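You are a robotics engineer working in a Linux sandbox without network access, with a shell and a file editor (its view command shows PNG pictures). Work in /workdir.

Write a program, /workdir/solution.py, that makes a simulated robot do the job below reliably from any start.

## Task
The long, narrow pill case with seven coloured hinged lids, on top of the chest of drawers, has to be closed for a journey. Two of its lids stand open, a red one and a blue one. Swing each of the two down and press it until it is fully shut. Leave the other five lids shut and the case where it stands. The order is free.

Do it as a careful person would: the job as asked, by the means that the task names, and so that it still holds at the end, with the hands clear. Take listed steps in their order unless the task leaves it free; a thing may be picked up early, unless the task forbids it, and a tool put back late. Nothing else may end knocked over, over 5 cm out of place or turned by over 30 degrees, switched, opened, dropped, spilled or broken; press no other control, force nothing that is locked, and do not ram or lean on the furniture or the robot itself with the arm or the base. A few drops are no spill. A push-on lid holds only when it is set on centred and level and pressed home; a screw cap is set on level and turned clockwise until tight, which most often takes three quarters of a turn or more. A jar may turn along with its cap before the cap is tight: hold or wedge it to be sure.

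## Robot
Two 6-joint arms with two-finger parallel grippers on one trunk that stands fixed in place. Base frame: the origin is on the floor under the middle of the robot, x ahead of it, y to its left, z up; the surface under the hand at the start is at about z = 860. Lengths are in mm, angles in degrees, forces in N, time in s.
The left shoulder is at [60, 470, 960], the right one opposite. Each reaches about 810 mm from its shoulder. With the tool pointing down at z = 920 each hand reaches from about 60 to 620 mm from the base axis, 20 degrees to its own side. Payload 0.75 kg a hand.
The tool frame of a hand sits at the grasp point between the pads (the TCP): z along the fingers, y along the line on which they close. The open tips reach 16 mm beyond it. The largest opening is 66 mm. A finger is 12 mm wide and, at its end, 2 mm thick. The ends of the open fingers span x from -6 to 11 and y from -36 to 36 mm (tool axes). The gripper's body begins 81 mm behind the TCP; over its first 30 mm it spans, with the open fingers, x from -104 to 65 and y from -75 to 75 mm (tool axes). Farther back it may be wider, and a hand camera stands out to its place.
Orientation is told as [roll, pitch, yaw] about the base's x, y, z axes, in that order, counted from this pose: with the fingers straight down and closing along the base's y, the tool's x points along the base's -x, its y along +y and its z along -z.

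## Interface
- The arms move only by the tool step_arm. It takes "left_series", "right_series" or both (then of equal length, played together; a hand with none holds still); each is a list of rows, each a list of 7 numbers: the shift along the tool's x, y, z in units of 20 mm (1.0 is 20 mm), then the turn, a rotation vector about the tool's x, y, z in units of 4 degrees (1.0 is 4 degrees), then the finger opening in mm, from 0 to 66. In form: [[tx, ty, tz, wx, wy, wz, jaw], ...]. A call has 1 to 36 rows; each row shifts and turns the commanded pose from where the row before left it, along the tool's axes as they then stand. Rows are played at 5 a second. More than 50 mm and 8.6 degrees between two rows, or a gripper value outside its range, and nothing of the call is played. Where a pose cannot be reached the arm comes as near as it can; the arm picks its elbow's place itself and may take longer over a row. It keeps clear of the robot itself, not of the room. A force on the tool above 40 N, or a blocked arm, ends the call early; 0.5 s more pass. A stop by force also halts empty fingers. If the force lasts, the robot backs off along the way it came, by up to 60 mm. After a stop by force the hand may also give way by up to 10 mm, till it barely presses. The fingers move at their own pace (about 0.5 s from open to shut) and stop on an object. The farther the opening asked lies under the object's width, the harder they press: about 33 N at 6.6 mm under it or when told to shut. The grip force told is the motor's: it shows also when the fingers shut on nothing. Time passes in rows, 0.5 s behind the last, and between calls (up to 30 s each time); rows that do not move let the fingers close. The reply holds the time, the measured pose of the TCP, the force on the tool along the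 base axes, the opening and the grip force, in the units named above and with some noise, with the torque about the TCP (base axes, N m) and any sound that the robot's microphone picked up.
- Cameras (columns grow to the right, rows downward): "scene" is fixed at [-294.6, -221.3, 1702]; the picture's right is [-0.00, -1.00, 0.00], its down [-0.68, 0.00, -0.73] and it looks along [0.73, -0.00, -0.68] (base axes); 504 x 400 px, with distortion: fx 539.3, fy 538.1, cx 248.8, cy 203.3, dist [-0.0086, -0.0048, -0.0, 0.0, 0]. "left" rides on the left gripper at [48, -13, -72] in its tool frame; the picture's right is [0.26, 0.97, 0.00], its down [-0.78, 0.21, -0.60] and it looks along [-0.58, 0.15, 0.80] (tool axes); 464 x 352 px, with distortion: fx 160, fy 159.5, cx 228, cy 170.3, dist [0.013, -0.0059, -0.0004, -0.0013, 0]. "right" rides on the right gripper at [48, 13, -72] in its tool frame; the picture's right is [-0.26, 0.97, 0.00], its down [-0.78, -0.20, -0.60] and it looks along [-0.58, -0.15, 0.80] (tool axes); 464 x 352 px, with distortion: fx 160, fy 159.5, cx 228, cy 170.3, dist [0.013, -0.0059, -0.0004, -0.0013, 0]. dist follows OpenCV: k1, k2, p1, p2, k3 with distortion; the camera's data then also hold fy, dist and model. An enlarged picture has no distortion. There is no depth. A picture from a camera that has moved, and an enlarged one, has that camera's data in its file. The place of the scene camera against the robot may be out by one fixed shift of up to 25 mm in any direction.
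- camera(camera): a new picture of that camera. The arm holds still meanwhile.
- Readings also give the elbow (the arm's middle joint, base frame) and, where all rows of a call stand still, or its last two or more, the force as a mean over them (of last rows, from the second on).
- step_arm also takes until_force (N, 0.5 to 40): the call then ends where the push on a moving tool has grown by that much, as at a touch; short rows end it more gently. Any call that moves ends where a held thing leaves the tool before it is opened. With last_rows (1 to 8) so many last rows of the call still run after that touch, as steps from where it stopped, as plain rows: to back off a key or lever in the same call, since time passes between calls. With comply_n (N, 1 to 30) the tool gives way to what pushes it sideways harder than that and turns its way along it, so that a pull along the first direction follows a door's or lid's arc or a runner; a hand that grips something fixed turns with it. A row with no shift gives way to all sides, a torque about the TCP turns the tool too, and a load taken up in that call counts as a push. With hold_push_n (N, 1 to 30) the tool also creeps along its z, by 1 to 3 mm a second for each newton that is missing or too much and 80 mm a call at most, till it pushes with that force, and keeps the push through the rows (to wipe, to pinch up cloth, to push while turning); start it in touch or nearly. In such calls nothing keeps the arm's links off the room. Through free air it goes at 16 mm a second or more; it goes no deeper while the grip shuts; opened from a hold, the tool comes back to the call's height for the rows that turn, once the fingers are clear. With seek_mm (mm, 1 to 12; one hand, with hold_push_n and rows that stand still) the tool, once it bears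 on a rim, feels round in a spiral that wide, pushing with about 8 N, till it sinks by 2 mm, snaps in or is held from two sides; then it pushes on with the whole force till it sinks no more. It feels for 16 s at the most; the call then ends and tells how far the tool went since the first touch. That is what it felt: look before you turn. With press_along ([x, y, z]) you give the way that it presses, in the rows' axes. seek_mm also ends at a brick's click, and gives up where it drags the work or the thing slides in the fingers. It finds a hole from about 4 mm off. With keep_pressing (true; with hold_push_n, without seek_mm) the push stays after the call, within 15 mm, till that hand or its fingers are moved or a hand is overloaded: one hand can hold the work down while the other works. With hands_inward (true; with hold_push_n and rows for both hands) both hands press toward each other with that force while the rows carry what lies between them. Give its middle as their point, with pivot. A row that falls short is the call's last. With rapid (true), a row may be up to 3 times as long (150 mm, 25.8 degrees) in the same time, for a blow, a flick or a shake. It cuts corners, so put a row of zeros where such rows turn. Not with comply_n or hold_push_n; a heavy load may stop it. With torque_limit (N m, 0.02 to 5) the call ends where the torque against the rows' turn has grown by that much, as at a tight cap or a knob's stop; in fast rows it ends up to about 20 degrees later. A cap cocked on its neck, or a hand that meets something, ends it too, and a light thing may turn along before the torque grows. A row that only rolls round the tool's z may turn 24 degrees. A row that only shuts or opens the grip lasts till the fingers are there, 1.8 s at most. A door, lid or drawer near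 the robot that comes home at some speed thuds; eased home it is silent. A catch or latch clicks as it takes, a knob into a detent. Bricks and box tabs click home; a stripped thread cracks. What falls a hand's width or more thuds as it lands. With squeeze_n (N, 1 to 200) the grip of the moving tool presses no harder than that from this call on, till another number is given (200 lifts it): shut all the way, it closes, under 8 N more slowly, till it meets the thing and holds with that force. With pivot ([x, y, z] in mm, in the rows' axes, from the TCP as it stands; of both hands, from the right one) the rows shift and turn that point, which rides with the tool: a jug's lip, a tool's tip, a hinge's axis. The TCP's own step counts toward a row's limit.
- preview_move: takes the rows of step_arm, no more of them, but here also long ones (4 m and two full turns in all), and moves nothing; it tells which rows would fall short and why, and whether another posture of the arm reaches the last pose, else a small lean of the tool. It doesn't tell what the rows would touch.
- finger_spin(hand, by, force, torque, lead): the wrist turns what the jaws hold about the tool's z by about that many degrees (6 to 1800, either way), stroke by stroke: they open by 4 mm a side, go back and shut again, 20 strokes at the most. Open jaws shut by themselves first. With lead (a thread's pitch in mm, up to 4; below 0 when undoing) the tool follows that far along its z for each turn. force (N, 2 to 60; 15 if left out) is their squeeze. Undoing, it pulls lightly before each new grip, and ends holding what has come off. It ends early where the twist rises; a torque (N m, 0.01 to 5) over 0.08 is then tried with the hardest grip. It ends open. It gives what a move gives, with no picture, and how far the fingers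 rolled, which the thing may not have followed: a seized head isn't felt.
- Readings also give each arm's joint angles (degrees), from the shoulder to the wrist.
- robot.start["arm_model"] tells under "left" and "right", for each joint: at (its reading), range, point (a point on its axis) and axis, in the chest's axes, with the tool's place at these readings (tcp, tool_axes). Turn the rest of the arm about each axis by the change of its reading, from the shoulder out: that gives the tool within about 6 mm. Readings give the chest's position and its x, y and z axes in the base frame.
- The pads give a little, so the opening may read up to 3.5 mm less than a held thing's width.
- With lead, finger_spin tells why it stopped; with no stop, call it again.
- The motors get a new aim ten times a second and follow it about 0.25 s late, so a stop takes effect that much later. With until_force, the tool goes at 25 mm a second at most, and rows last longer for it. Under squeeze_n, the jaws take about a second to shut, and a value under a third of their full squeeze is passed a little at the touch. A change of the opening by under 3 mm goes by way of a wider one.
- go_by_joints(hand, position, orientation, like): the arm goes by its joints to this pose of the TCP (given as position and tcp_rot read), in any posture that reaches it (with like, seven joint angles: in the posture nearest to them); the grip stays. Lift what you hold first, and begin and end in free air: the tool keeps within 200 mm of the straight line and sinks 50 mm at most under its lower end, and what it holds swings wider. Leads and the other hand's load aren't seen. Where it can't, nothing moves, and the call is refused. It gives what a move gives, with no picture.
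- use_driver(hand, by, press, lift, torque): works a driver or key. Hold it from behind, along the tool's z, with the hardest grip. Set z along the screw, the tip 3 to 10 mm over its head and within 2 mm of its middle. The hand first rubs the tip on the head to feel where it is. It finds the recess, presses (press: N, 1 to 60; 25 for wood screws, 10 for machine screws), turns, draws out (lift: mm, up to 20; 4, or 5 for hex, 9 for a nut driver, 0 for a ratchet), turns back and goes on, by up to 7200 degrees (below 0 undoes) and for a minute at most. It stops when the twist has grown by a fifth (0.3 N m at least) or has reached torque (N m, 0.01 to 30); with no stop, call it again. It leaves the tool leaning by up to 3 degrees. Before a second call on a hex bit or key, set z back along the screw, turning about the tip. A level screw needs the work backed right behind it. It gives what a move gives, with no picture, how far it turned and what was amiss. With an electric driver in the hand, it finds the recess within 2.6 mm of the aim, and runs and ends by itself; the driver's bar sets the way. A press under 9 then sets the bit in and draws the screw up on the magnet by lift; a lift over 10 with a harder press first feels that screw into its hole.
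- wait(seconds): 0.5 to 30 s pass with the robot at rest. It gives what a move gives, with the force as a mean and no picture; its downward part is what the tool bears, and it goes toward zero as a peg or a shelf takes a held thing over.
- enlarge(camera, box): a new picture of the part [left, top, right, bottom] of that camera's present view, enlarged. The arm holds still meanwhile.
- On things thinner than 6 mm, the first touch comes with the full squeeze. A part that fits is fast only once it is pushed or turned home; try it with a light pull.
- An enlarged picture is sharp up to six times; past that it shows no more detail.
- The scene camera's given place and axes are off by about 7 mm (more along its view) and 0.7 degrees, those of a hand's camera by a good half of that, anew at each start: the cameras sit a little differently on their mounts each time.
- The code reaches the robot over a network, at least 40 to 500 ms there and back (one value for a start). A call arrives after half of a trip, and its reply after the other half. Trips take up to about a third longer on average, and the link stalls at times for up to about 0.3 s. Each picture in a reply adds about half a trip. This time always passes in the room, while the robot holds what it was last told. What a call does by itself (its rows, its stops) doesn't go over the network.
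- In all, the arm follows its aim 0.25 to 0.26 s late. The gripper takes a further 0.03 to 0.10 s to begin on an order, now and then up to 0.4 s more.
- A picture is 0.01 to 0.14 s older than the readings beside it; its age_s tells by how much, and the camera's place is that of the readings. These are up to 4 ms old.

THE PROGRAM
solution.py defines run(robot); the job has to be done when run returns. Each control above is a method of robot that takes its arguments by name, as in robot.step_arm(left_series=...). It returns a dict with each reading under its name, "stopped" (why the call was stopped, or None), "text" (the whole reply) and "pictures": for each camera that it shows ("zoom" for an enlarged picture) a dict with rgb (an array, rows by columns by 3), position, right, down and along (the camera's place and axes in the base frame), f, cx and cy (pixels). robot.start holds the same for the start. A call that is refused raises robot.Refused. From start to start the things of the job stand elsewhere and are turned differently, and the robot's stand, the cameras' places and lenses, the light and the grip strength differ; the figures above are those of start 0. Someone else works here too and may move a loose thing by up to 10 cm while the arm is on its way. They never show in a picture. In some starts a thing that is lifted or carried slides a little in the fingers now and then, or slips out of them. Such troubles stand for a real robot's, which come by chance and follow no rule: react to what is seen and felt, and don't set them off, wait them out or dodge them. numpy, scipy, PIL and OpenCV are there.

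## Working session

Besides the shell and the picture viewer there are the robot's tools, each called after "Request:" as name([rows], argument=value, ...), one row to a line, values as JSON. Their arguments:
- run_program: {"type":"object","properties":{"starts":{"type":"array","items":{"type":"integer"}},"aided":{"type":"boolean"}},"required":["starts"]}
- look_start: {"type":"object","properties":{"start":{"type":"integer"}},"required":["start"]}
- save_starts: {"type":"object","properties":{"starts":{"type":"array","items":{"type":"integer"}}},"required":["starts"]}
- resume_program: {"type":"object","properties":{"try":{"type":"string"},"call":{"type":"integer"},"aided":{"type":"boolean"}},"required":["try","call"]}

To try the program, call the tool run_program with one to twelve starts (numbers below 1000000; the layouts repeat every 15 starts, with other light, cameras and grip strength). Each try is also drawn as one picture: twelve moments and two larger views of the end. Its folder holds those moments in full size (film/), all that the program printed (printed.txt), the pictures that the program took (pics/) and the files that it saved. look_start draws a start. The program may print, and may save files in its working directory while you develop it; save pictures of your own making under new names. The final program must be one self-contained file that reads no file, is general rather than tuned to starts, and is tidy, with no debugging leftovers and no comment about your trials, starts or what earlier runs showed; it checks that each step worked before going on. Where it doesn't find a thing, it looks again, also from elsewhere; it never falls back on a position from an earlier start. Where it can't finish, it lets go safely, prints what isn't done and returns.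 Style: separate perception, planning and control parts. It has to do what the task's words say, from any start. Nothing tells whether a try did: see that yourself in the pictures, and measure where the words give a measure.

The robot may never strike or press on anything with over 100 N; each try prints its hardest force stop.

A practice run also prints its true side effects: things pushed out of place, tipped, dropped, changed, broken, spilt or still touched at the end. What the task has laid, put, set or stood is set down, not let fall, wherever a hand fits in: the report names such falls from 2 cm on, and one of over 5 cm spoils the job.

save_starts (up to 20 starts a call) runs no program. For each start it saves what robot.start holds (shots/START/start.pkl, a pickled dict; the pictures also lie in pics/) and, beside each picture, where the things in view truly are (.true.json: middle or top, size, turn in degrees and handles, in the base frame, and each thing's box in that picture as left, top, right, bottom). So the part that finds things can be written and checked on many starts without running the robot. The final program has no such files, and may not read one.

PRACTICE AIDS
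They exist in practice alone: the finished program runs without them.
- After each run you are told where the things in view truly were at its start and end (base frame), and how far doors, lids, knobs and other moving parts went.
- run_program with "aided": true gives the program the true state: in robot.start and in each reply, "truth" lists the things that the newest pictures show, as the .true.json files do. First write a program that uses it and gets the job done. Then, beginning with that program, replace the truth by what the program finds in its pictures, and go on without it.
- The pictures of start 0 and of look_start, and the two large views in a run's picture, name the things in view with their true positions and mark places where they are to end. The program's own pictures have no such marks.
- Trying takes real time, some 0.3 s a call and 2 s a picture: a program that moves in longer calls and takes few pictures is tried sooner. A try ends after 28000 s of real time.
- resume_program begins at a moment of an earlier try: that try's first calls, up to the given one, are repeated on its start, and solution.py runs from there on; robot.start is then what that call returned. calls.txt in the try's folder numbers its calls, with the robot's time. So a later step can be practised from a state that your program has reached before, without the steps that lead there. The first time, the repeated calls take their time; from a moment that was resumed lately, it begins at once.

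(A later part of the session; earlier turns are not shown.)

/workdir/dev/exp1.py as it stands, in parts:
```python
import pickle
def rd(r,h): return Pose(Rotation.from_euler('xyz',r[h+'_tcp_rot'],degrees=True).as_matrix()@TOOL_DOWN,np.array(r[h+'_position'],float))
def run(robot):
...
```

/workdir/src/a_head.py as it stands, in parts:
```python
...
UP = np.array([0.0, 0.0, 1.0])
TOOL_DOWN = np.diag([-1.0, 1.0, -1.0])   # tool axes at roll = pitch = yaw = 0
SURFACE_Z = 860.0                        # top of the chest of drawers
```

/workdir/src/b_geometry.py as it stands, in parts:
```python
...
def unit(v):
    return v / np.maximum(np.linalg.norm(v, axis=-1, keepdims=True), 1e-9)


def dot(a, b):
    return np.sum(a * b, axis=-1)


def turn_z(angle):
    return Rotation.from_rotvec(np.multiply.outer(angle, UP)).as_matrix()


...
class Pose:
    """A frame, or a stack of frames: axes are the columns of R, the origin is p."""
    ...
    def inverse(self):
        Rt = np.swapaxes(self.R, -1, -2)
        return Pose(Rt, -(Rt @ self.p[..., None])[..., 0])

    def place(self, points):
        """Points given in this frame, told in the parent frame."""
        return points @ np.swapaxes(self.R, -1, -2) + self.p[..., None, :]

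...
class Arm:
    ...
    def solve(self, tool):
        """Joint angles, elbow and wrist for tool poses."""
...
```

Request:
run_program(starts=[12,7], aided=true)

```text
start 12: the program ran to its end; ended at 70 s after 29 calls; force stops 0; side effects: none; picture: runs/006_start12/film.png
truly, at the start (base frame, mm): Monday lid middle [535.0, -79.0, 904.0], turned to 110.0 degrees (shut 0.0, open 125.0); Friday lid middle [573.0, -176.0, 904.0], turned to 110.0 degrees (shut 0.0, open 125.0); mug middle [410.0, 80.0, 907.0], turned -70.0 degrees; teacup middle [390.0, -330.0, 891.0], turned -110.0 degrees; lid middle [570.0, -310.0, 1070.0], turned -90.0 degrees; water bottle middle [570.0, -310.0, 966.0], turned -90.0 degrees; Monday tablet middle [508.0, -89.0, 866.0], turned -61.0 degrees; mug middle [580.0, 30.0, 907.0], turned -120.0 degrees; Tuesday lid middle [516.0, -114.0, 884.0], turned to -0.0 degrees (shut 0.0, open 125.0); milk jug middle [440.0, -480.0, 910.0], turned -170.0 degrees; teaspoon middle [350.0, 250.0, 867.0], turned 100.0 degrees; Saturday lid middle [554.0, -211.0, 884.0], turned to -0.0 degrees (shut 0.0, open 125.0); Sunday lid middle [563.0, -235.0, 884.0], turned to -0.0 degrees (shut 0.0, open 125.0); Thursday lid middle [535.0, -162.0, 884.0], turned to -0.0 degrees (shut 0.0, open 125.0); Wednesday lid middle [526.0, -138.0, 884.0], turned to -0.0 degrees (shut 0.0, open 125.0); Friday tablet middle [545.0, -186.0, 866.0], turned -61.0 degrees
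truly, at the end (base frame, mm): Monday lid middle [535.0, -79.0, 904.0], turned to 110.0 degrees (shut 0.0, open 125.0); Friday lid middle [573.0, -176.0, 904.0], turned to 110.0 degrees (shut 0.0, open 125.0); Tuesday lid middle [516.0, -114.0, 884.0], turned to -0.0 degrees (shut 0.0, open 125.0); Wednesday lid middle [526.0, -138.0, 884.0], turned to -0.0 degrees (shut 0.0, open 125.0); Thursday lid middle [535.0, -162.0, 884.0], turned to -0.0 degrees (shut 0.0, open 125.0); Monday tablet middle [508.0, -89.0, 866.0], turned -61.0 degrees; pill box middle [536.0, -162.0, 871.0], turned -69.0 degrees; Thursday tablet middle [536.0, -162.0, 866.0], turned -61.0 degrees; Saturday lid middle [554.0, -211.0, 884.0], turned to -0.0 degrees (shut 0.0, open 125.0); Friday tablet middle [545.0, -186.0, 866.0], turned -61.0 degrees; Saturday tablet middle [555.0, -210.0, 866.0], turned -61.0 degrees; Sunday lid middle [563.0, -235.0, 884.0], turned to -0.0 degrees (shut 0.0, open 125.0); lid middle [640.0, -150.0, 967.0], turned -90.0 degrees; lid middle [570.0, -310.0, 1070.0], turned -90.0 degrees; teacup middle [390.0, -330.0, 891.0], turned -110.0 degrees; water bottle middle [570.0, -310.0, 966.0], turned -90.0 degrees
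truly, parts that move: Monday lid turns from 0 (shut) to 125 (open) degrees: 110 at the start, 110 to 110 on the way, 110 at the end; Friday lid turns from 0 (shut) to 125 (open) degrees: 110 at the start, 110 to 110 on the way, 110 at the end; Tuesday lid turns from 0 (shut) to 125 (open) degrees: -0 at the start, -0 to -0 on the way, -0 at the end; Saturday lid turns from 0 (shut) to 125 (open) degrees: -0 at the start, -0 to -0 on the way, -0 at the end; Sunday lid turns from 0 (shut) to 125 (open) degrees: -0 at the start, -0 to -0 on the way, -0 at the end; Thursday lid turns from 0 (shut) to 125 (open) degrees: -0 at the start, -0 to -0 on the way, -0 at the end; Wednesday lid turns from 0 (shut) to 125 (open) degrees: -0 at the start, -0 to -0 on the way, -0 at the end; kettle switch turns from 0 (shut) to 14 (open) degrees: 0 at the start, 0 to 0 on the way, 0 at the end
left [  0. 220. 330.] [-27. 284. 348.] [ -29.   34.   45.  -35.   69. -131.] 823
right [  20. -200.  330.] [  10. -203.  352.] [ -1.  28.  49.  49.  98. 150.] 721
right [-200.    0.  330.] [-186.   -2.  333.] [ 49.  31.  36. -24. 103.  27.] 811
right [  0. 150. 330.] [-128.   47.  375.] [  54.   24.   49.  -17.   80. -143.] 33
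right [100.   0. 330.] [-23. -70. 374.] [ 26.  27.  40.   2.  91. 150.] 83
right [-100.    0.  330.] [-102.  -55.  376.] [ 31.  11.  64.   6.  78. 153.] 487
right [-120.   40.  170.] [-198.   31.  159.] [ 60.  27.  79. -54.  64.  50.] 51

start 7: the program ran to its end; ended at 39 s after 28 calls; force stops 0; side effects: none; picture: runs/006_start7/film.png
truly, at the start (base frame, mm): Monday lid middle [292.0, -79.0, 904.0], turned to 110.0 degrees (shut 0.0, open 125.0); Friday lid middle [395.0, -73.0, 904.0], turned to 110.0 degrees (shut 0.0, open 125.0); mug middle [410.0, 130.0, 907.0], turned -70.0 degrees; Tuesday lid middle [319.0, -108.0, 884.0], turned to -0.0 degrees (shut 0.0, open 125.0); Wednesday lid middle [345.0, -106.0, 884.0], turned to -0.0 degrees (shut 0.0, open 125.0); teacup middle [390.0, -280.0, 891.0], turned -110.0 degrees; Thursday lid middle [371.0, -105.0, 884.0], turned to -0.0 degrees (shut 0.0, open 125.0); Monday tablet middle [293.0, -108.0, 866.0], turned 11.0 degrees; pill box middle [371.0, -104.0, 871.0], turned 3.0 degrees; Saturday lid middle [423.0, -102.0, 884.0], turned to -0.0 degrees (shut 0.0, open 125.0); lid middle [570.0, -260.0, 1070.0], turned -90.0 degrees; Sunday lid middle [449.0, -100.0, 884.0], turned to -0.0 degrees (shut 0.0, open 125.0); water bottle middle [570.0, -260.0, 966.0], turned -90.0 degrees; milk jug middle [440.0, -430.0, 910.0], turned -170.0 degrees; teaspoon middle [350.0, 300.0, 867.0], turned 100.0 degrees; mug middle [580.0, 80.0, 907.0], turned -120.0 degrees
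truly, at the end (base frame, mm): Monday lid middle [292.0, -79.0, 904.0], turned to 110.0 degrees (shut 0.0, open 125.0); Friday lid middle [395.0, -73.0, 904.0], turned to 110.0 degrees (shut 0.0, open 125.0); Tuesday lid middle [319.0, -108.0, 884.0], turned to -0.0 degrees (shut 0.0, open 125.0); Wednesday lid middle [345.0, -106.0, 884.0], turned to -0.0 degrees (shut 0.0, open 125.0); Thursday lid middle [371.0, -105.0, 884.0], turned to -0.0 degrees (shut 0.0, open 125.0); Monday tablet middle [293.0, -108.0, 866.0], turned 11.0 degrees; pill box middle [371.0, -104.0, 871.0], turned 3.0 degrees; Thursday tablet middle [371.0, -104.0, 866.0], turned 11.0 degrees; Friday tablet middle [397.0, -102.0, 866.0], turned 11.0 degrees; Saturday lid middle [423.0, -102.0, 884.0], turned to -0.0 degrees (shut 0.0, open 125.0); Saturday tablet middle [423.0, -101.0, 866.0], turned 11.0 degrees; Sunday lid middle [449.0, -100.0, 884.0], turned to -0.0 degrees (shut 0.0, open 125.0); teacup middle [390.0, -280.0, 891.0], turned -110.0 degrees; mug middle [410.0, 130.0, 907.0], turned -70.0 degrees; teaspoon middle [350.0, 300.0, 867.0], turned 100.0 degrees; kettle lid middle [540.0, 395.0, 1075.0], turned to -0.0 degrees (shut 0.0, open 82.0)
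truly, parts that move: Monday lid turns from 0 (shut) to 125 (open) degrees: 110 at the start, 110 to 110 on the way, 110 at the end; Friday lid turns from 0 (shut) to 125 (open) degrees: 110 at the start, 110 to 110 on the way, 110 at the end; Tuesday lid turns from 0 (shut) to 125 (open) degrees: -0 at the start, -0 to -0 on the way, -0 at the end; Wednesday lid turns from 0 (shut) to 125 (open) degrees: -0 at the start, -0 to -0 on the way, -0 at the end; Thursday lid turns from 0 (shut) to 125 (open) degrees: -0 at the start, -0 to -0 on the way, -0 at the end; Saturday lid turns from 0 (shut) to 125 (open) degrees: -0 at the start, -0 to -0 on the way, -0 at the end; Sunday lid turns from 0 (shut) to 125 (open) degrees: -0 at the start, -0 to -0 on the way, -0 at the end; kettle switch turns from 0 (shut) to 14 (open) degrees: 0 at the start, 0 to 0 on the way, 0 at the end
left [  0. 220. 330.] [  8. 231. 347.] [ -33.   23.   59.  -42.   92. -114.] 1219
right [  20. -200.  330.] [  27. -224.  328.] [ 18.  19.  55.  31. 103. -65.] 939
right [-200.    0.  330.] [-209.    7.  352.] [ 81.  31.  34. -23. 111. -18.] 792
right [  0. 150. 330.] [-76.  74. 358.] [ 62.  33.  31. -13. 105. 123.] 111
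right [100.   0. 330.] [ 76. -79. 350.] [ 25.  37.  30.  25. 109.  93.] 234
right [-100.    0.  330.] [-113.    3.  360.] [ 57.  20.  47.  -2. 112. 115.] 664
right [-120.   40.  170.] [-126.   61.  166.] [ 75.  24.  84. -46.  74. 153.] 180
```

```bash
cd /workdir; python3 - <<'E'
import pickle,numpy as np,cv2
def fit(im,W=464,H=352):
    k=min(W/im.shape[1],H/im.shape[0]); im=cv2.resize(im,None,fx=k,fy=k); o=np.zeros((H,W,3),'u1'); o[:im.shape[0],:im.shape[1]]=im[:H,:W]; return o
L,_,_=pickle.load(open('runs/006_start12/log.pkl','rb'))
ims=[fit(p['rgb'][:,:,::-1]) for t,r,c in L[1:] for p in r.get('pictures',{}).values() if not t.endswith('zoom')]
L2,_,_=pickle.load(open('runs/006_start7/log.pkl','rb'))
z=[p['rgb'][:,:,::-1] for t,r,c in L2[1:] for p in r.get('pictures',{}).values() if t.endswith('zoom')]
print([i.shape for i in z])
ims+=[fit(z[i]) for i in(0,2,4,7)]
cv2.imwrite('pics/m0.png',np.vstack([np.hstack(ims[i*4:i*4+4]) for i in range(3)]))
E
```

```text
[(354, 464, 3), (396, 504, 3), (354, 464, 3), (354, 464, 3), (354, 464, 3), (354, 464, 3), (354, 464, 3), (354, 464, 3)]
```

View /workdir/pics/m0.png

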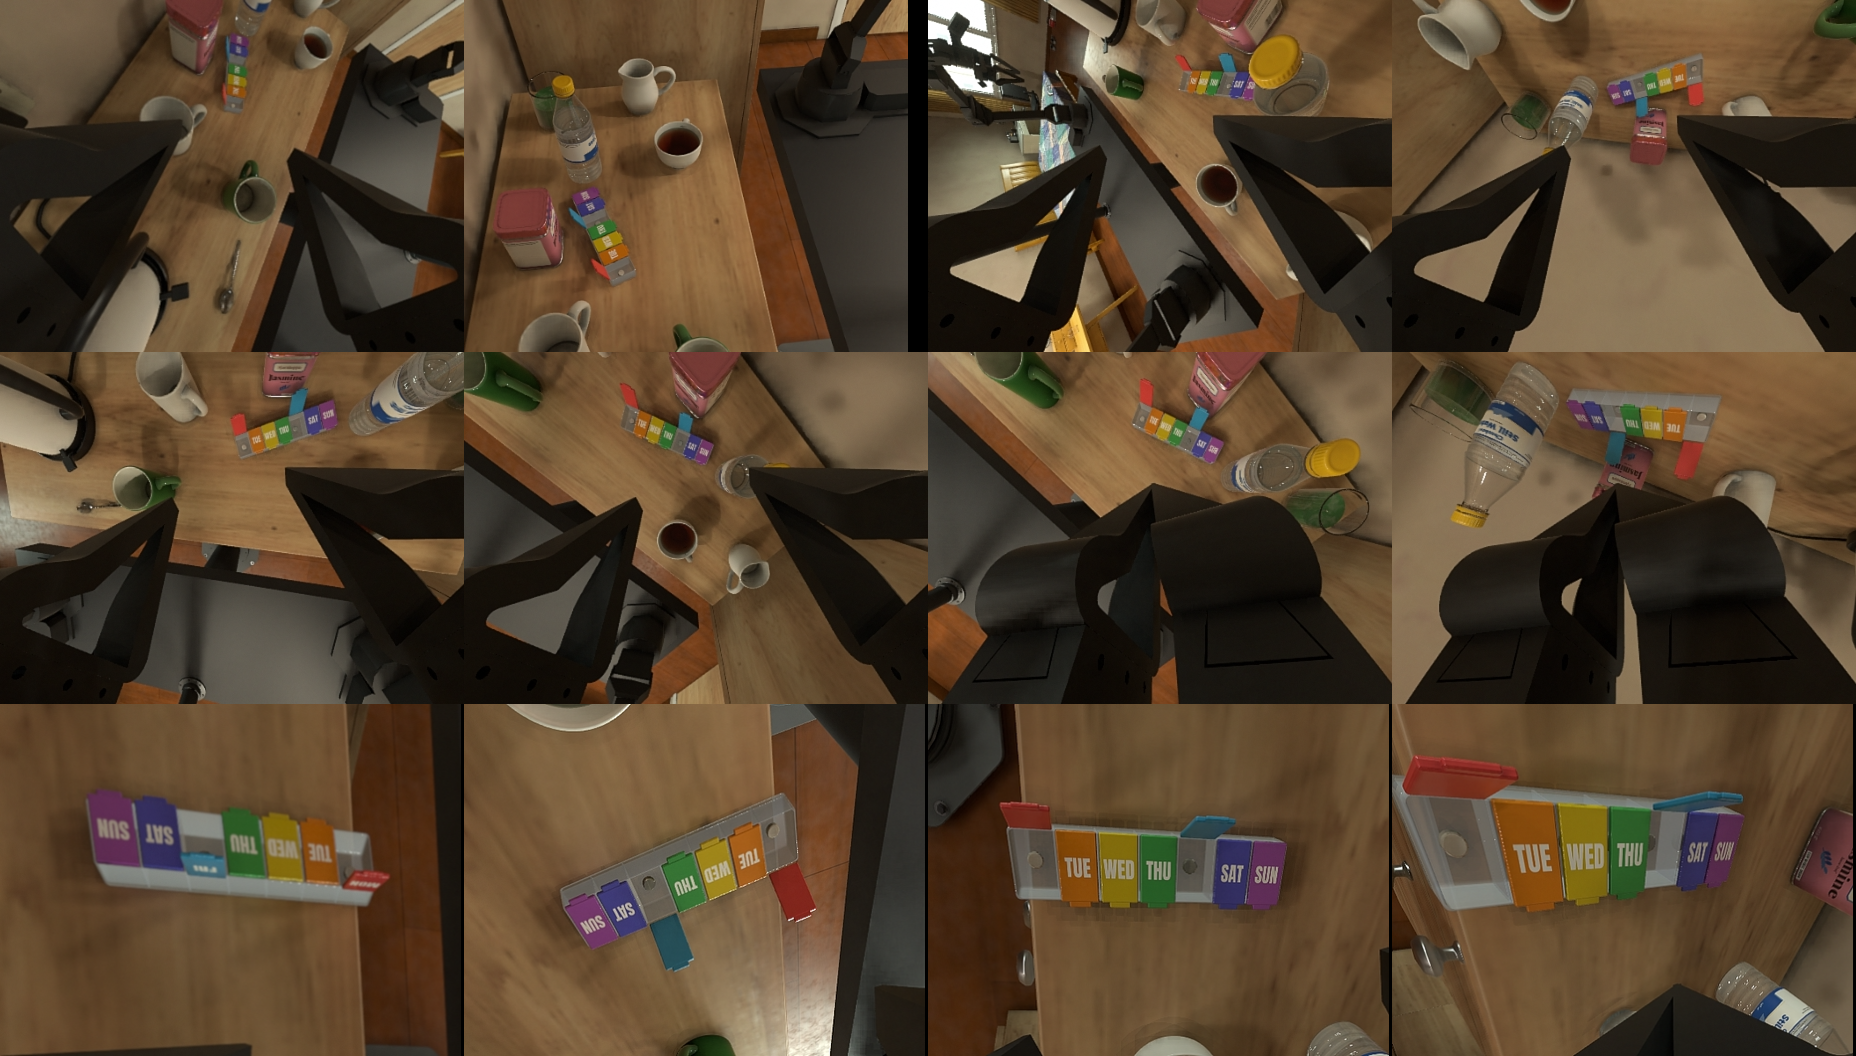

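```bash
cd /workdir; cat > src/c_perception.py <<'E'


# ======================================================================================
# Perception: pictures, the pill case, the fingertips and the free space
# ======================================================================================

# The case's frame has its origin on the surface under the case's middle, x along the
# row from the red lid to the purple one, y toward the hinges and z up.
LID_NAMES = ("red", "orange", "yellow", "green", "blue", "indigo", "purple")
LID_HUES = (0, 28, 47, 125, 198, 249, 296)
LID_SATURATIONS = (0.60, 0.68, 0.62, 0.35, 0.40, 0.35, 0.35)    # at a lid's rim
HUE_RANGES = ((-14, 13), (-11, 9), (-10, 16), (-35, 30), (-25, 22), (-22, 21), (-24, 30))
TASK_LIDS = (0, 4)
OTHER_LIDS = (1, 2, 3, 5, 6)
LID_PITCH, LID_WIDTH, LID_LENGTH = 26.0, 25.0, 42.0
LID_TOP, LID_BOTTOM = 2.0, -0.5          # the lid's two faces, from the hinge's height
TAB_WIDTH, TAB_LENGTH = 14.0, 3.5
HINGE_Y, HINGE_Z = 21.0, 23.0
LID_WIDEST = np.radians(125)
WOOD = np.array([1.0, 0.745, 0.49])      # the surface's colour under neutral light


def lid_frame(lid, angle):
    """A lid's frame in the case's: origin on the hinge, the lid lies along -y."""
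    return Pose(Rotation.from_rotvec([-angle, 0, 0]).as_matrix(),
                np.array([(lid - 3) * LID_PITCH, HINGE_Y, HINGE_Z]))


def box_corners(xs, ys, zs):
    return np.array([[x, y, z] for x in xs for y in ys for z in zs], float)


LID_BOX = box_corners((-LID_WIDTH / 2, LID_WIDTH / 2), (-LID_LENGTH, 0), (LID_BOTTOM, LID_TOP))
CASE_BOX = box_corners((-92, 92), (-21, 21), (0, HINGE_Z + LID_BOTTOM))
CASE_OUTLINE = np.vstack([box_corners((-92, 92), (-25, 21), (0, 25)),
                          box_corners((-92, 40), (38,), (66,))])


def ramp(value, low, high):
    return np.clip((value - low) / (high - low), 0, 1)


def sample(image, pixels):
    """The image's values at pixels (..., 2); zero outside it."""
    flat = np.nan_to_num(pixels.reshape(-1, 2), nan=-9.0)
    values = ndimage.map_coordinates(image, [flat[:, 1], flat[:, 0]], order=1, prefilter=False)
    return values.reshape(pixels.shape[:-1])


class Picture:
    """One picture, with its camera's pose as the robot tells it."""

    def __init__(self, data, balance=None):
        self.rgb = np.asarray(data["rgb"], np.float32)
        self.size = np.array(self.rgb.shape[1::-1])
        self.focal = np.array([data["f"], data.get("fy", data["f"])])
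        self.centre = np.array([data["cx"], data["cy"]])
        self.distortion = np.asarray(data.get("dist", np.zeros(5)), float)
        axes = np.stack([data["right"], data["down"], data["along"]], axis=1)
        self.camera = Pose(Rotation.from_matrix(axes).as_matrix(), np.array(data["position"], float))
        self.balance = self.white_balance() if balance is None else balance
        smooth = cv2.GaussianBlur(self.rgb, (0, 0), 0.6) * self.balance
        self.hue, self.saturation, self.value = cv2.split(cv2.cvtColor(smooth, cv2.COLOR_RGB2HSV))

    def white_balance(self):
        """Gains that give the wood in view its usual colour."""
        r, g, b = np.log(cv2.blur(self.rgb, (5, 5))[::3, ::3].reshape(-1, 3).T + 1)
        wood = (r - g > 0.2) & (r - g < 0.45) & (g - b > 0.27) & (g - b < 0.65) & (g > np.log(30))
        if wood.sum() < 200:
            return np.ones(3, np.float32)
        seen = np.exp([np.median((r - g)[wood]), 0.0, np.median((b - g)[wood])])
        return (WOOD / WOOD[1] / seen).astype(np.float32)

    def project(self, points, camera=None):
        """Pixels of points in the camera's parent frame; NaN for those far out of view."""
        local = (camera or self.camera).inverse().place(points.reshape(-1, 3))
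        x, y = (local[:, :2] / np.maximum(local[:, 2:], 1e-6)).T
        r2 = np.where(x * x + y * y < 4.0, x * x + y * y, np.nan)
        k1, k2, p1, p2, k3 = self.distortion
        radial = 1 + r2 * (k1 + r2 * (k2 + r2 * k3))
        bent = np.stack([x * radial + 2 * p1 * x * y + p2 * (r2 + 2 * x * x),
                         y * radial + p1 * (r2 + 2 * y * y) + 2 * p2 * x * y], axis=-1)
        return (bent * self.focal + self.centre).reshape(points.shape[:-1] + (2,))

    def inside(self, pixels, margin=0.0):
        return ((pixels >= margin) & (pixels <= self.size - 1 - margin)).all(axis=-1)

    def lid_colour(self, lid):
        """How much each pixel has that lid's colour, from 0 to 1."""
        off = (self.hue - LID_HUES[lid] + 180) % 360 - 180
        low, high = HUE_RANGES[lid]
        rim = LID_SATURATIONS[lid]
        return (ramp(off, low - 3, low + 3) * ramp(-off, -high - 3, -high + 3)
                * ramp(self.saturation, rim - 0.1, rim + 0.1) * ramp(self.value, 22, 36))


def spot_case(picture):
    """Rough pose of the case from the row of its shut lids' colours, or None."""
    cell = 3.0
    xs, ys = np.arange(150, 800, cell), np.arange(-600, 600, cell)
    level = np.stack(np.meshgrid(xs, ys, [SURFACE_Z + HINGE_Z], indexing="ij"), axis=-1)[:, :, 0]
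    pixels = picture.project(level)
    maps = {lid: ramp(cv2.GaussianBlur(sample(picture.lid_colour(lid), pixels), (0, 0), 7 / cell), 0, 0.6)
            for lid in OTHER_LIDS}
    near = cv2.dilate((maps[3] + maps[2] + maps[5] > 0.3).astype(np.uint8), np.ones((37, 37), np.uint8))
    places = np.argwhere(near[::2, ::2]) * 2
    if not len(places):
        return None
    best_score, best = 2.6, None
    for yaw in np.radians(np.arange(0, 360, 4)):
        row = np.array([np.cos(yaw), np.sin(yaw)]) * LID_PITCH / cell
        score = 0.0
        for lid in OTHER_LIDS:
            i, j = np.clip(np.rint(places + (lid - 3) * row), 0, [len(xs) - 1, len(ys) - 1]).astype(int).T
            score = score + maps[lid][i, j]
        if score.max() > best_score:
            i, j = places[score.argmax()]
            best_score, best = score.max(), Pose(turn_z(yaw), np.array([xs[i], ys[j], SURFACE_Z]))
    return best


def lid_rim(lid, angles, eye):
    """Points on a lid's outline as seen from eye, and their outward ways (lid's frame)."""
    half, tab = LID_WIDTH / 2, TAB_WIDTH / 2
    along = -np.linspace(4, LID_LENGTH - 4, 8)
    rim = [(side * half, y, side, 0) for side in (-1, 1) for y in along]
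    rim += [(x, 0, 0, 1) for x in np.linspace(-9, 9, 7)]
    rim += [(x, -LID_LENGTH - TAB_LENGTH, 0, -1) for x in np.linspace(2.5 - tab, tab - 2.5, 5)]
    rim += [(side * (half + tab) / 2, -LID_LENGTH, 0, -1) for side in (-1, 1)]
    rim = np.array(rim)
    points = np.column_stack([rim[:, :2], np.zeros(len(rim))])
    outward = np.column_stack([rim[:, 2:], np.zeros(len(rim))])
    sight = lid_frame(lid, angles[lid]).inverse().place(eye[None])[0] - points
    flank_shows = dot(sight, outward) > 0
    for side in (-1, 1):                   # a neighbour level with it covers the flank
        if 0 <= lid + side < 7 and abs(angles[lid + side] - angles[lid]) < 0.1:
            flank_shows &= outward[:, 0] != side
    points[:, 2] = np.where(flank_shows == (sight[:, 2] > 0), LID_BOTTOM, LID_TOP)
    return points, outward


def blocked(points, eye, corners):
    """Whether the lines from points to eye pass through a box that lies along the axes."""
    way = eye - points
    way = np.where(np.abs(way) < 1e-9, 1e-9, way)
    ends = (np.stack([corners.min(axis=0), corners.max(axis=0)])[:, None] - points) / way
    return np.maximum(ends.min(axis=0).max(axis=1), 0.004) < np.minimum(ends.max(axis=0).min(axis=1), 1)


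def hidden_by_case(points, eye, angles, own_lid):
    """Whether the case's body or another lid hides these points (case's frame)."""
    hidden = blocked(points, eye, CASE_BOX * [0.99, 0.95, 0.97])
    for lid, angle in enumerate(angles):
        if lid != own_lid and angle > 0.1:
            into = lid_frame(lid, angle).inverse()
            hidden |= blocked(into.place(points), into.place(eye[None])[0], LID_BOX * [1.15, 1.12, 2])
    return hidden


@dataclass
class Sighting:
    """The case as one picture shows it."""
    picture: Picture
    case: Pose             # in the base frame, going by the camera's told pose
    angles: np.ndarray     # how far each lid stands open
    support: np.ndarray    # share of each lid's outline that was found
    spread: np.ndarray     # uncertainty of each lid's angle

    @property
    def camera(self):
        """The camera in the case's frame."""
        return self.case.inverse() @ self.picture.camera

    def levelled(self):
        """The case's pose once the camera is turned so that the case lies flat."""
        up = self.case.R[:, 2]
        axis = np.cross(up, UP)
        level = Rotation.from_rotvec(unit(axis) * np.arctan2(np.linalg.norm(axis), up[2])).as_matrix()
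        eye = self.picture.camera.p
        return Pose(level @ self.case.R, eye + level @ (self.case.p - eye))


class CaseFitter:
    """Fits the case's pose and its lids' angles to the outlines of the lids' colours."""

    def __init__(self, picture):
        self.picture = picture
        self.colours = [picture.lid_colour(lid) for lid in range(7)]
        self.finger = (picture.value < 0.42 * np.percentile(picture.value, 80)) & (picture.saturation < 0.3)
        self.finger = self.finger.astype(np.float32)

    def fit(self, guess, leeway, tilt_leeway=np.radians(4)):
        """leeway (mm) and tilt_leeway tell how far the guess may be out."""
        case, angles = guess, np.zeros(7)
        sigma = np.array([max(leeway, 3.0)] * 3 + [tilt_leeway] * 3 + [1.0, 1.0]) * 1.5
        stages = [(r, OTHER_LIDS) for r in (14, 9, 6) if r < 1.5 * leeway] + [(4, OTHER_LIDS)]
        stages += [(r, range(7)) for r in (4, 3, 2.5)]
        searched = False
        for reach, lids in stages:
            if len(lids) == 7 and not searched:
                for lid in TASK_LIDS:
                    angles[lid] = self.best_angle(case, lid)
                searched = True
            edges = self.find_edges(case, angles, lids, reach)
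            if len(edges[0]) < 12:
                return None
            for _ in range(3):
                case, angles, misfit, spread = self.improve(guess, sigma, case, angles, edges, reach)
        support = np.bincount(edges[0][np.abs(misfit) < 1.0], minlength=7) / 30.0
        return Sighting(self.picture, case, angles, support, spread)

    def best_angle(self, case, lid):
        """The opening at which the lid's outline holds the most of its colour."""
        colour = self.colours[lid]
        places = np.array([[x, -y, 0.8] for x in np.linspace(-10.5, 10.5, 6) for y in np.linspace(2, 41, 14)])
        trials = np.radians(np.arange(0, 127, 2.0))
        pixels = np.stack([self.picture.project((case @ lid_frame(lid, a)).place(places)) for a in trials])
        covered = sample(colour, pixels).mean(axis=1)
        length = np.linalg.norm(pixels[:, 13] - pixels[:, 0], axis=-1)
        across = np.linalg.norm(pixels[:, 77] - pixels[:, 7], axis=-1)
        extent = np.nan_to_num(np.sqrt(length * across))
        return trials[np.argmax((covered - 0.3) * extent)]

    def find_edges(self, case, angles, lids, reach):
        """Look across the expected outlines, reach mm either way, for where each colour ends."""
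        picture = self.picture
        eye = case.inverse().place(picture.camera.p[None])[0]
        found = []
        for lid in lids:
            points, outward = lid_rim(lid, angles, eye)
            frame = lid_frame(lid, angles[lid])
            free = ~hidden_by_case(frame.place(points), eye, angles, lid)
            placed = (case @ frame).place
            pixels = picture.project(placed(points))
            tangent = unit(picture.project(placed(points + np.cross(UP, outward))) - pixels)
            step = picture.project(placed(points + outward)) - pixels
            normal = tangent[:, ::-1] * [1, -1]
            normal *= np.sign(dot(normal, step))[:, None]
            scale = picture.focal[0] / ((placed(points) - picture.camera.p) @ picture.camera.R[:, 2])
            offsets = np.arange(-reach - 2.0, reach + 3.01, 0.25)
            line = pixels[:, None] + (offsets * scale[:, None])[..., None] * normal[:, None]
            profile = np.cumsum(sample(self.colours[lid], line), axis=1)
            inner = (profile[:, 6:-12] - profile[:, :-18]) / 6
            outer = (profile[:, 18:] - profile[:, 6:-12]) / 12
            where = offsets[6:-12] + 0.125
            contrast = inner - outer
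            pick = np.argmax(contrast * (1 - 0.3 * (where / reach) ** 2), axis=1)
            edge = pixels + (where[pick] * scale)[:, None] * normal
            beyond = edge + 1.5 * scale[:, None] * normal
            good = (free & (contrast[np.arange(len(pick)), pick] > 0.3) & (np.abs(where[pick]) < reach)
                    & picture.inside(beyond, 2) & (sample(self.finger, beyond) < 0.5))
            found.append([x[good] for x in (np.full(len(points), lid), points, edge, normal / scale[:, None])])
        return [np.concatenate(part) for part in zip(*found)]

    def improve(self, guess, sigma, case, angles, edges, reach):
        """One robust Gauss-Newton step; also gives the misfits (mm) and the angles' spread."""
        lids, points, pixels, normals = edges

        def moved(change):
            opened = angles.copy()
            opened[list(TASK_LIDS)] += change[6:]
            return case @ Pose(Rotation.from_rotvec(change[3:6]).as_matrix(), change[:3]), opened

        def misfit(change):
            pose, opened = moved(change)
            frames = Pose(Rotation.from_rotvec(np.outer(-opened, [1, 0, 0])).as_matrix(),
                          np.array([lid_frame(lid, 0).p for lid in range(7)]))[lids]
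            placed = pose.place(frames.place(points[:, None])[:, 0])
            return np.nan_to_num(dot(self.picture.project(placed) - pixels, normals))

        nudges = np.diag([0.1] * 3 + [1e-3] * 5)
        now = misfit(np.zeros(8))
        slopes = np.stack([(misfit(n) - now) / n.sum() for n in nudges], axis=1)
        weight = 0.5 / (1 + (now / (0.25 * reach)) ** 2)
        drift = guess.inverse() @ case
        drift = np.concatenate([drift.p, Rotation.from_matrix(drift.R).as_rotvec(), [0, 0]])
        stiffness = slopes.T @ (weight[:, None] * slopes) + np.diag(sigma ** -2)
        change = -np.linalg.solve(stiffness, slopes.T @ (weight * now) + drift / sigma ** 2)
        spread = np.zeros(7)
        spread[list(TASK_LIDS)] = np.sqrt(np.diag(np.linalg.inv(stiffness))[6:])
        return *moved(change), misfit(change), spread
E
cat > dev/lib.py <<'E'
import sys,pickle,json,glob,os,time
import numpy as np
np.set_printoptions(precision=1,suppress=True,linewidth=200)
for _f in sorted(glob.glob('/workdir/src/*.py')): exec(compile(open(_f).read(),_f,'exec'))
LAY={0:(449,-209,-50.6),1:(459,-188,-21.6),2:(419,-98,102.1),3:(542,-63,-14.4),4:(453,-140,147.4),5:(483,-198,4.5),6:(441,-165,-175),7:(371,-104,3.4),8:(487,-124,-10.4),9:(403,-50,10.2),10:(400,-81,-179.5),11:(494,-169,177.1),12:(536,-162,-68.8),13:(422,-124,-134.7)}
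def truecase(s):
    x,y,a=LAY[s%15]; return Pose(turn_z(np.radians(a)),np.array([x,y,860.]))
def rd(r,h): return Pose(Rotation.from_euler('xyz',r[h+'_tcp_rot'],degrees=True).as_matrix()@TOOL_DOWN,np.array(r[h+'_position'],float))
def rv(R): return np.degrees(Rotation.from_matrix(R).as_rotvec())
def fitim(im,W=464,H=352):
    k=min(W/im.shape[1],H/im.shape[0]); im=cv2.resize(im,None,fx=k,fy=k); o=np.zeros((H,W,3),'u1'); o[:im.shape[0],:im.shape[1]]=im[:H,:W]; return o
def mont(ims,fn='/workdir/pics/m0.png',n=4,W=464,H=352):
    ims=[fitim(i,W,H) for i in ims]
    while len(ims)%n: ims.append(ims[0]*0)
    cv2.imwrite(fn,np.vstack([np.hstack(ims[i:i+n]) for i in range(0,len(ims),n)]))
def draw(s,txt='',crop=True):
    p=s.picture; k=3; im=cv2.resize(p.rgb[:,:,::-1].astype('u1'),None,fx=k,fy=k,interpolation=cv2.INTER_CUBIC)
    for l in range(7):
        pts,_=lid_rim(l,s.angles,s.camera.p)
        for u in p.project((s.case@lid_frame(l,s.angles[l])).place(pts)):
            if np.isfinite(u).all(): cv2.circle(im,tuple(((u+.5)*k-.5).round().astype(int)),2,(255,255,255),-1)
    if crop:
        u=p.project(s.case.place(CASE_OUTLINE))*k; a=np.maximum(np.nanmin(u,0)-20,0).astype(int); b=(np.nanmax(u,0)+20).astype(int)
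        if (b-a>10).all() and (a<im.shape[1::-1]).all(): im=im[a[1]:b[1],a[0]:b[0]]
    im=fitim(im); cv2.putText(im,txt,(3,18),0,.55,(0,255,255),1); return im
E
cat > dev/t1.py <<'E'
exec(open('/workdir/dev/lib.py').read())
ims=[]
for s in(12,7):
    L,_,_=pickle.load(open(f'/workdir/runs/006_start{s}/log.pkl','rb')); T=truecase(s)
    for t,r,c in L[1:]:
        for k,d in r.get('pictures',{}).items():
            t0=time.time()
            if k!='zoom':
                P=Picture(d); g=spot_case(P); full=P
            else: P=Picture(d,full.balance)
            if g is None: print(s,t,'no spot'); continue
            S=CaseFitter(P).fit(g,12)
            if S is None: print('nofit'); continue
            tc=T@S.camera  # true camera
            if k=='zoom':
                print(s,c[0][0],t[:5],'dpos',tc.p-P.camera.p,'drot',rv(tc.R@P.camera.R.T),'cam',rv(P.camera.R.T@tc.R),'ang',np.degrees(S.angles[[0,4]]),np.degrees(S.spread[[0,4]]),S.support,round(time.time()-t0,1))
                ims.append(draw(S,f'{s} {t}'))
            else: print('            dpos',tc.p-P.camera.p,'drot',rv(tc.R@P.camera.R.T),np.degrees(S.angles[[0,4]]))
mont(ims[2:8]+ims[10:])
E
python3 dev/t1.py
```

```text
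            dpos [166.   24.  -25.7] drot [ -1.1  13.7 -14.4] [126. 126.]
12 l surve dpos [80.1 14.1  2.8] drot [ 2.   8.6 -5.9] cam [-6.4  7.7  3.5] ang [124.  122.8] [85.9  3.4] [0.  0.3 0.4 0.4 0.2 0.3 1. ] 0.1
            dpos [-228.3  -92.7   -1.8] drot [  4.5 -10.5  12.7] [32.3 75.6]
12 s surve dpos [ 0.8 12.5  0.2] drot [-0.2 -0.2 -0.5] cam [0.2 0.1 0.5] ang [110.1 109.1] [1.8 1.7] [1.  1.  1.  1.  1.  0.7 1. ] 0.1
            dpos [-6.   4.  21.7] drot [-0.1 -0.8  3.2] [106.5 107.4]
12 r surve dpos [-3.9 -0.2 12.8] drot [ 1.3 -0.5  2.9] cam [-1.2 -0.2 -3. ] ang [108.8 109.5] [1.8 2. ] [0.7 1.  0.9 0.7 0.7 1.  0.3] 0.1
            dpos [-11.8 -10.8  -9.7] drot [-0.2 -0.   2. ] [102.5 101.1]
12 r surve dpos [-64.2 -44.  -72.2] drot [  1.2 -14.3   9.4] cam [-15.5   7.2  -1.9] ang [ 85.4 179.6] [ 3.7 10.5] [0.1 0.3 0.3 0.3 0.2 0.3 0.4] 0.1
            dpos [-97.1 -46.6 -70.6] drot [ -1.6 -12.4  12.1] [14.6 77.8]
12 r surve dpos [-89.2 -42.4 -67.7] drot [ -1.9 -11.2  11.8] cam [  9.1   4.2 -13. ] ang [15.8 79.6] [2.  1.6] [0.8 0.2 0.1 0.2 0.3 0.3 0.7] 0.1
            dpos [-28.9  -1.   -3.2] drot [-0.8 -1.7  2.6] [102.2 103.1]
12 r surve dpos [-0.9 -1.9 -0.5] drot [-0.3  2.6  2.7] cam [-2.  -0.6 -3.1] ang [108.4 109.1] [2.7 2.7] [0.7 1.  0.9 1.  0.8 0.9 0.7] 0.1
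            dpos [-34.2  -0.6 -13.2] drot [-0.7 -2.9  1.8] [101.2 102.5]
12 r shut_ dpos [-17.3  -7.5  -8.4] drot [ 0.5 -0.2  2.2] cam [ 0.5  0.2 -2.2] ang [105.9 106.6] [1.6 1.5] [0.7 1.  1.  1.  1.  0.8 0.8] 0.1
            dpos [-33.8 -60.  -91.2] drot [ 12.5 -23.4   5.5] [ 96.  116.9]
12 r close dpos [-32.1 -62.6 -85.3] drot [ 12.4 -21.9   6.1] cam [-23.9  -0.9  10. ] ang [ 98.  123.6] [85.9  7.2] [0.  0.8 0.9 0.5 0.1 0.4 0.3] 0.1
            dpos [-15.6  48.3 -24.1] drot [-4.3 -2.1  0.8] [121.  122.6]
7 l surve dpos [   4.6  174.6 -226.1] drot [-35.3  -1.4  -1.4] cam [32.9 -3.6 12.6] ang [0. 0.] [85.9 85.9] [0.  0.5 0.6 0.6 0.  0.5 0.5] 0.1
            dpos [-17.2 -41.1   2.9] drot [2.3 0.9 1.3] [107.3 106.1]
7 s surve dpos [-17.  -19.2   7.6] drot [1.  0.9 0.7] cam [-0.  -1.3  0.7] ang [110.3 109.5] [2.  1.7] [0.9 1.  1.  1.  0.5 0.7 1. ] 0.1
            dpos [  4.4 -17.8 -25.6] drot [ 5.   7.5 -6.1] [126.  111.5]
7 r surve dpos [  13.8 -130.7 -200. ] drot [36.8  3.9  1.6] cam [-33.8  14.4   4.6] ang [ 88.  148.9] [ 7.5 32.2] [0.2 0.5 0.6 0.8 0.1 0.6 0.6] 0.1
            dpos [ 6.3 28.5  6.7] drot [-1.5  1.1 -1.2] [92. 96.]
7 r surve dpos [11.  22.4  8.1] drot [-0.7  1.8 -1.1] cam [1.4 0.7 1.5] ang [92. 94.] [85.9 85.9] [0.  0.2 0.4 0.4 0.  0.1 0.3] 0.1
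            dpos [24.6 22.7 -1. ] drot [-5.8  3.3 -1.9] [116.8 113. ]
7 r surve dpos [19.2 -0.9 -2. ] drot [-2.2  2.6 -1.4] cam [-2.1 -2.8 -1. ] ang [111.2 110.4] [2.3 2.3] [0.5 0.8 1.  1.  0.5 0.7 1. ] 0.1
            dpos [-13.7 -60.3 -22.4] drot [ 8.4 -1.4 -0.9] [101.4 101.2]
7 r surve dpos [ -0.2 -27.8 -13.8] drot [2.9 0.8 0.2] cam [ 3.   0.1 -0.3] ang [105.5 105.8] [1.6 1.6] [0.2 1.  1.  0.8 0.5 1.  0.9] 0.1
            dpos [ 17.  -55.6  -5.9] drot [ 4.8  1.6 10.8] [ 97.7 132.4]
7 r shut_ dpos [ 13.1 -62.1 -12.9] drot [ 5.9  0.8 10.8] cam [ 6.   7.3 -7.9] ang [ 94.6 129.3] [4.5 4.5] [0.2 0.5 0.2 0.2 0.2 0.2 0.3] 0.1
            dpos [16.4 -3.   0.2] drot [-2.5  0.2 -1.6] [112.4 111.5]
7 r close dpos [ 12.7 -51.   12.4] drot [ 9.5  1.9 10.1] cam [13.8  1.9  0.3] ang [ 92.8 129. ] [3.1 3.8] [0.3 0.6 0.3 0.4 0.1 0.1 0.3] 0.1
```

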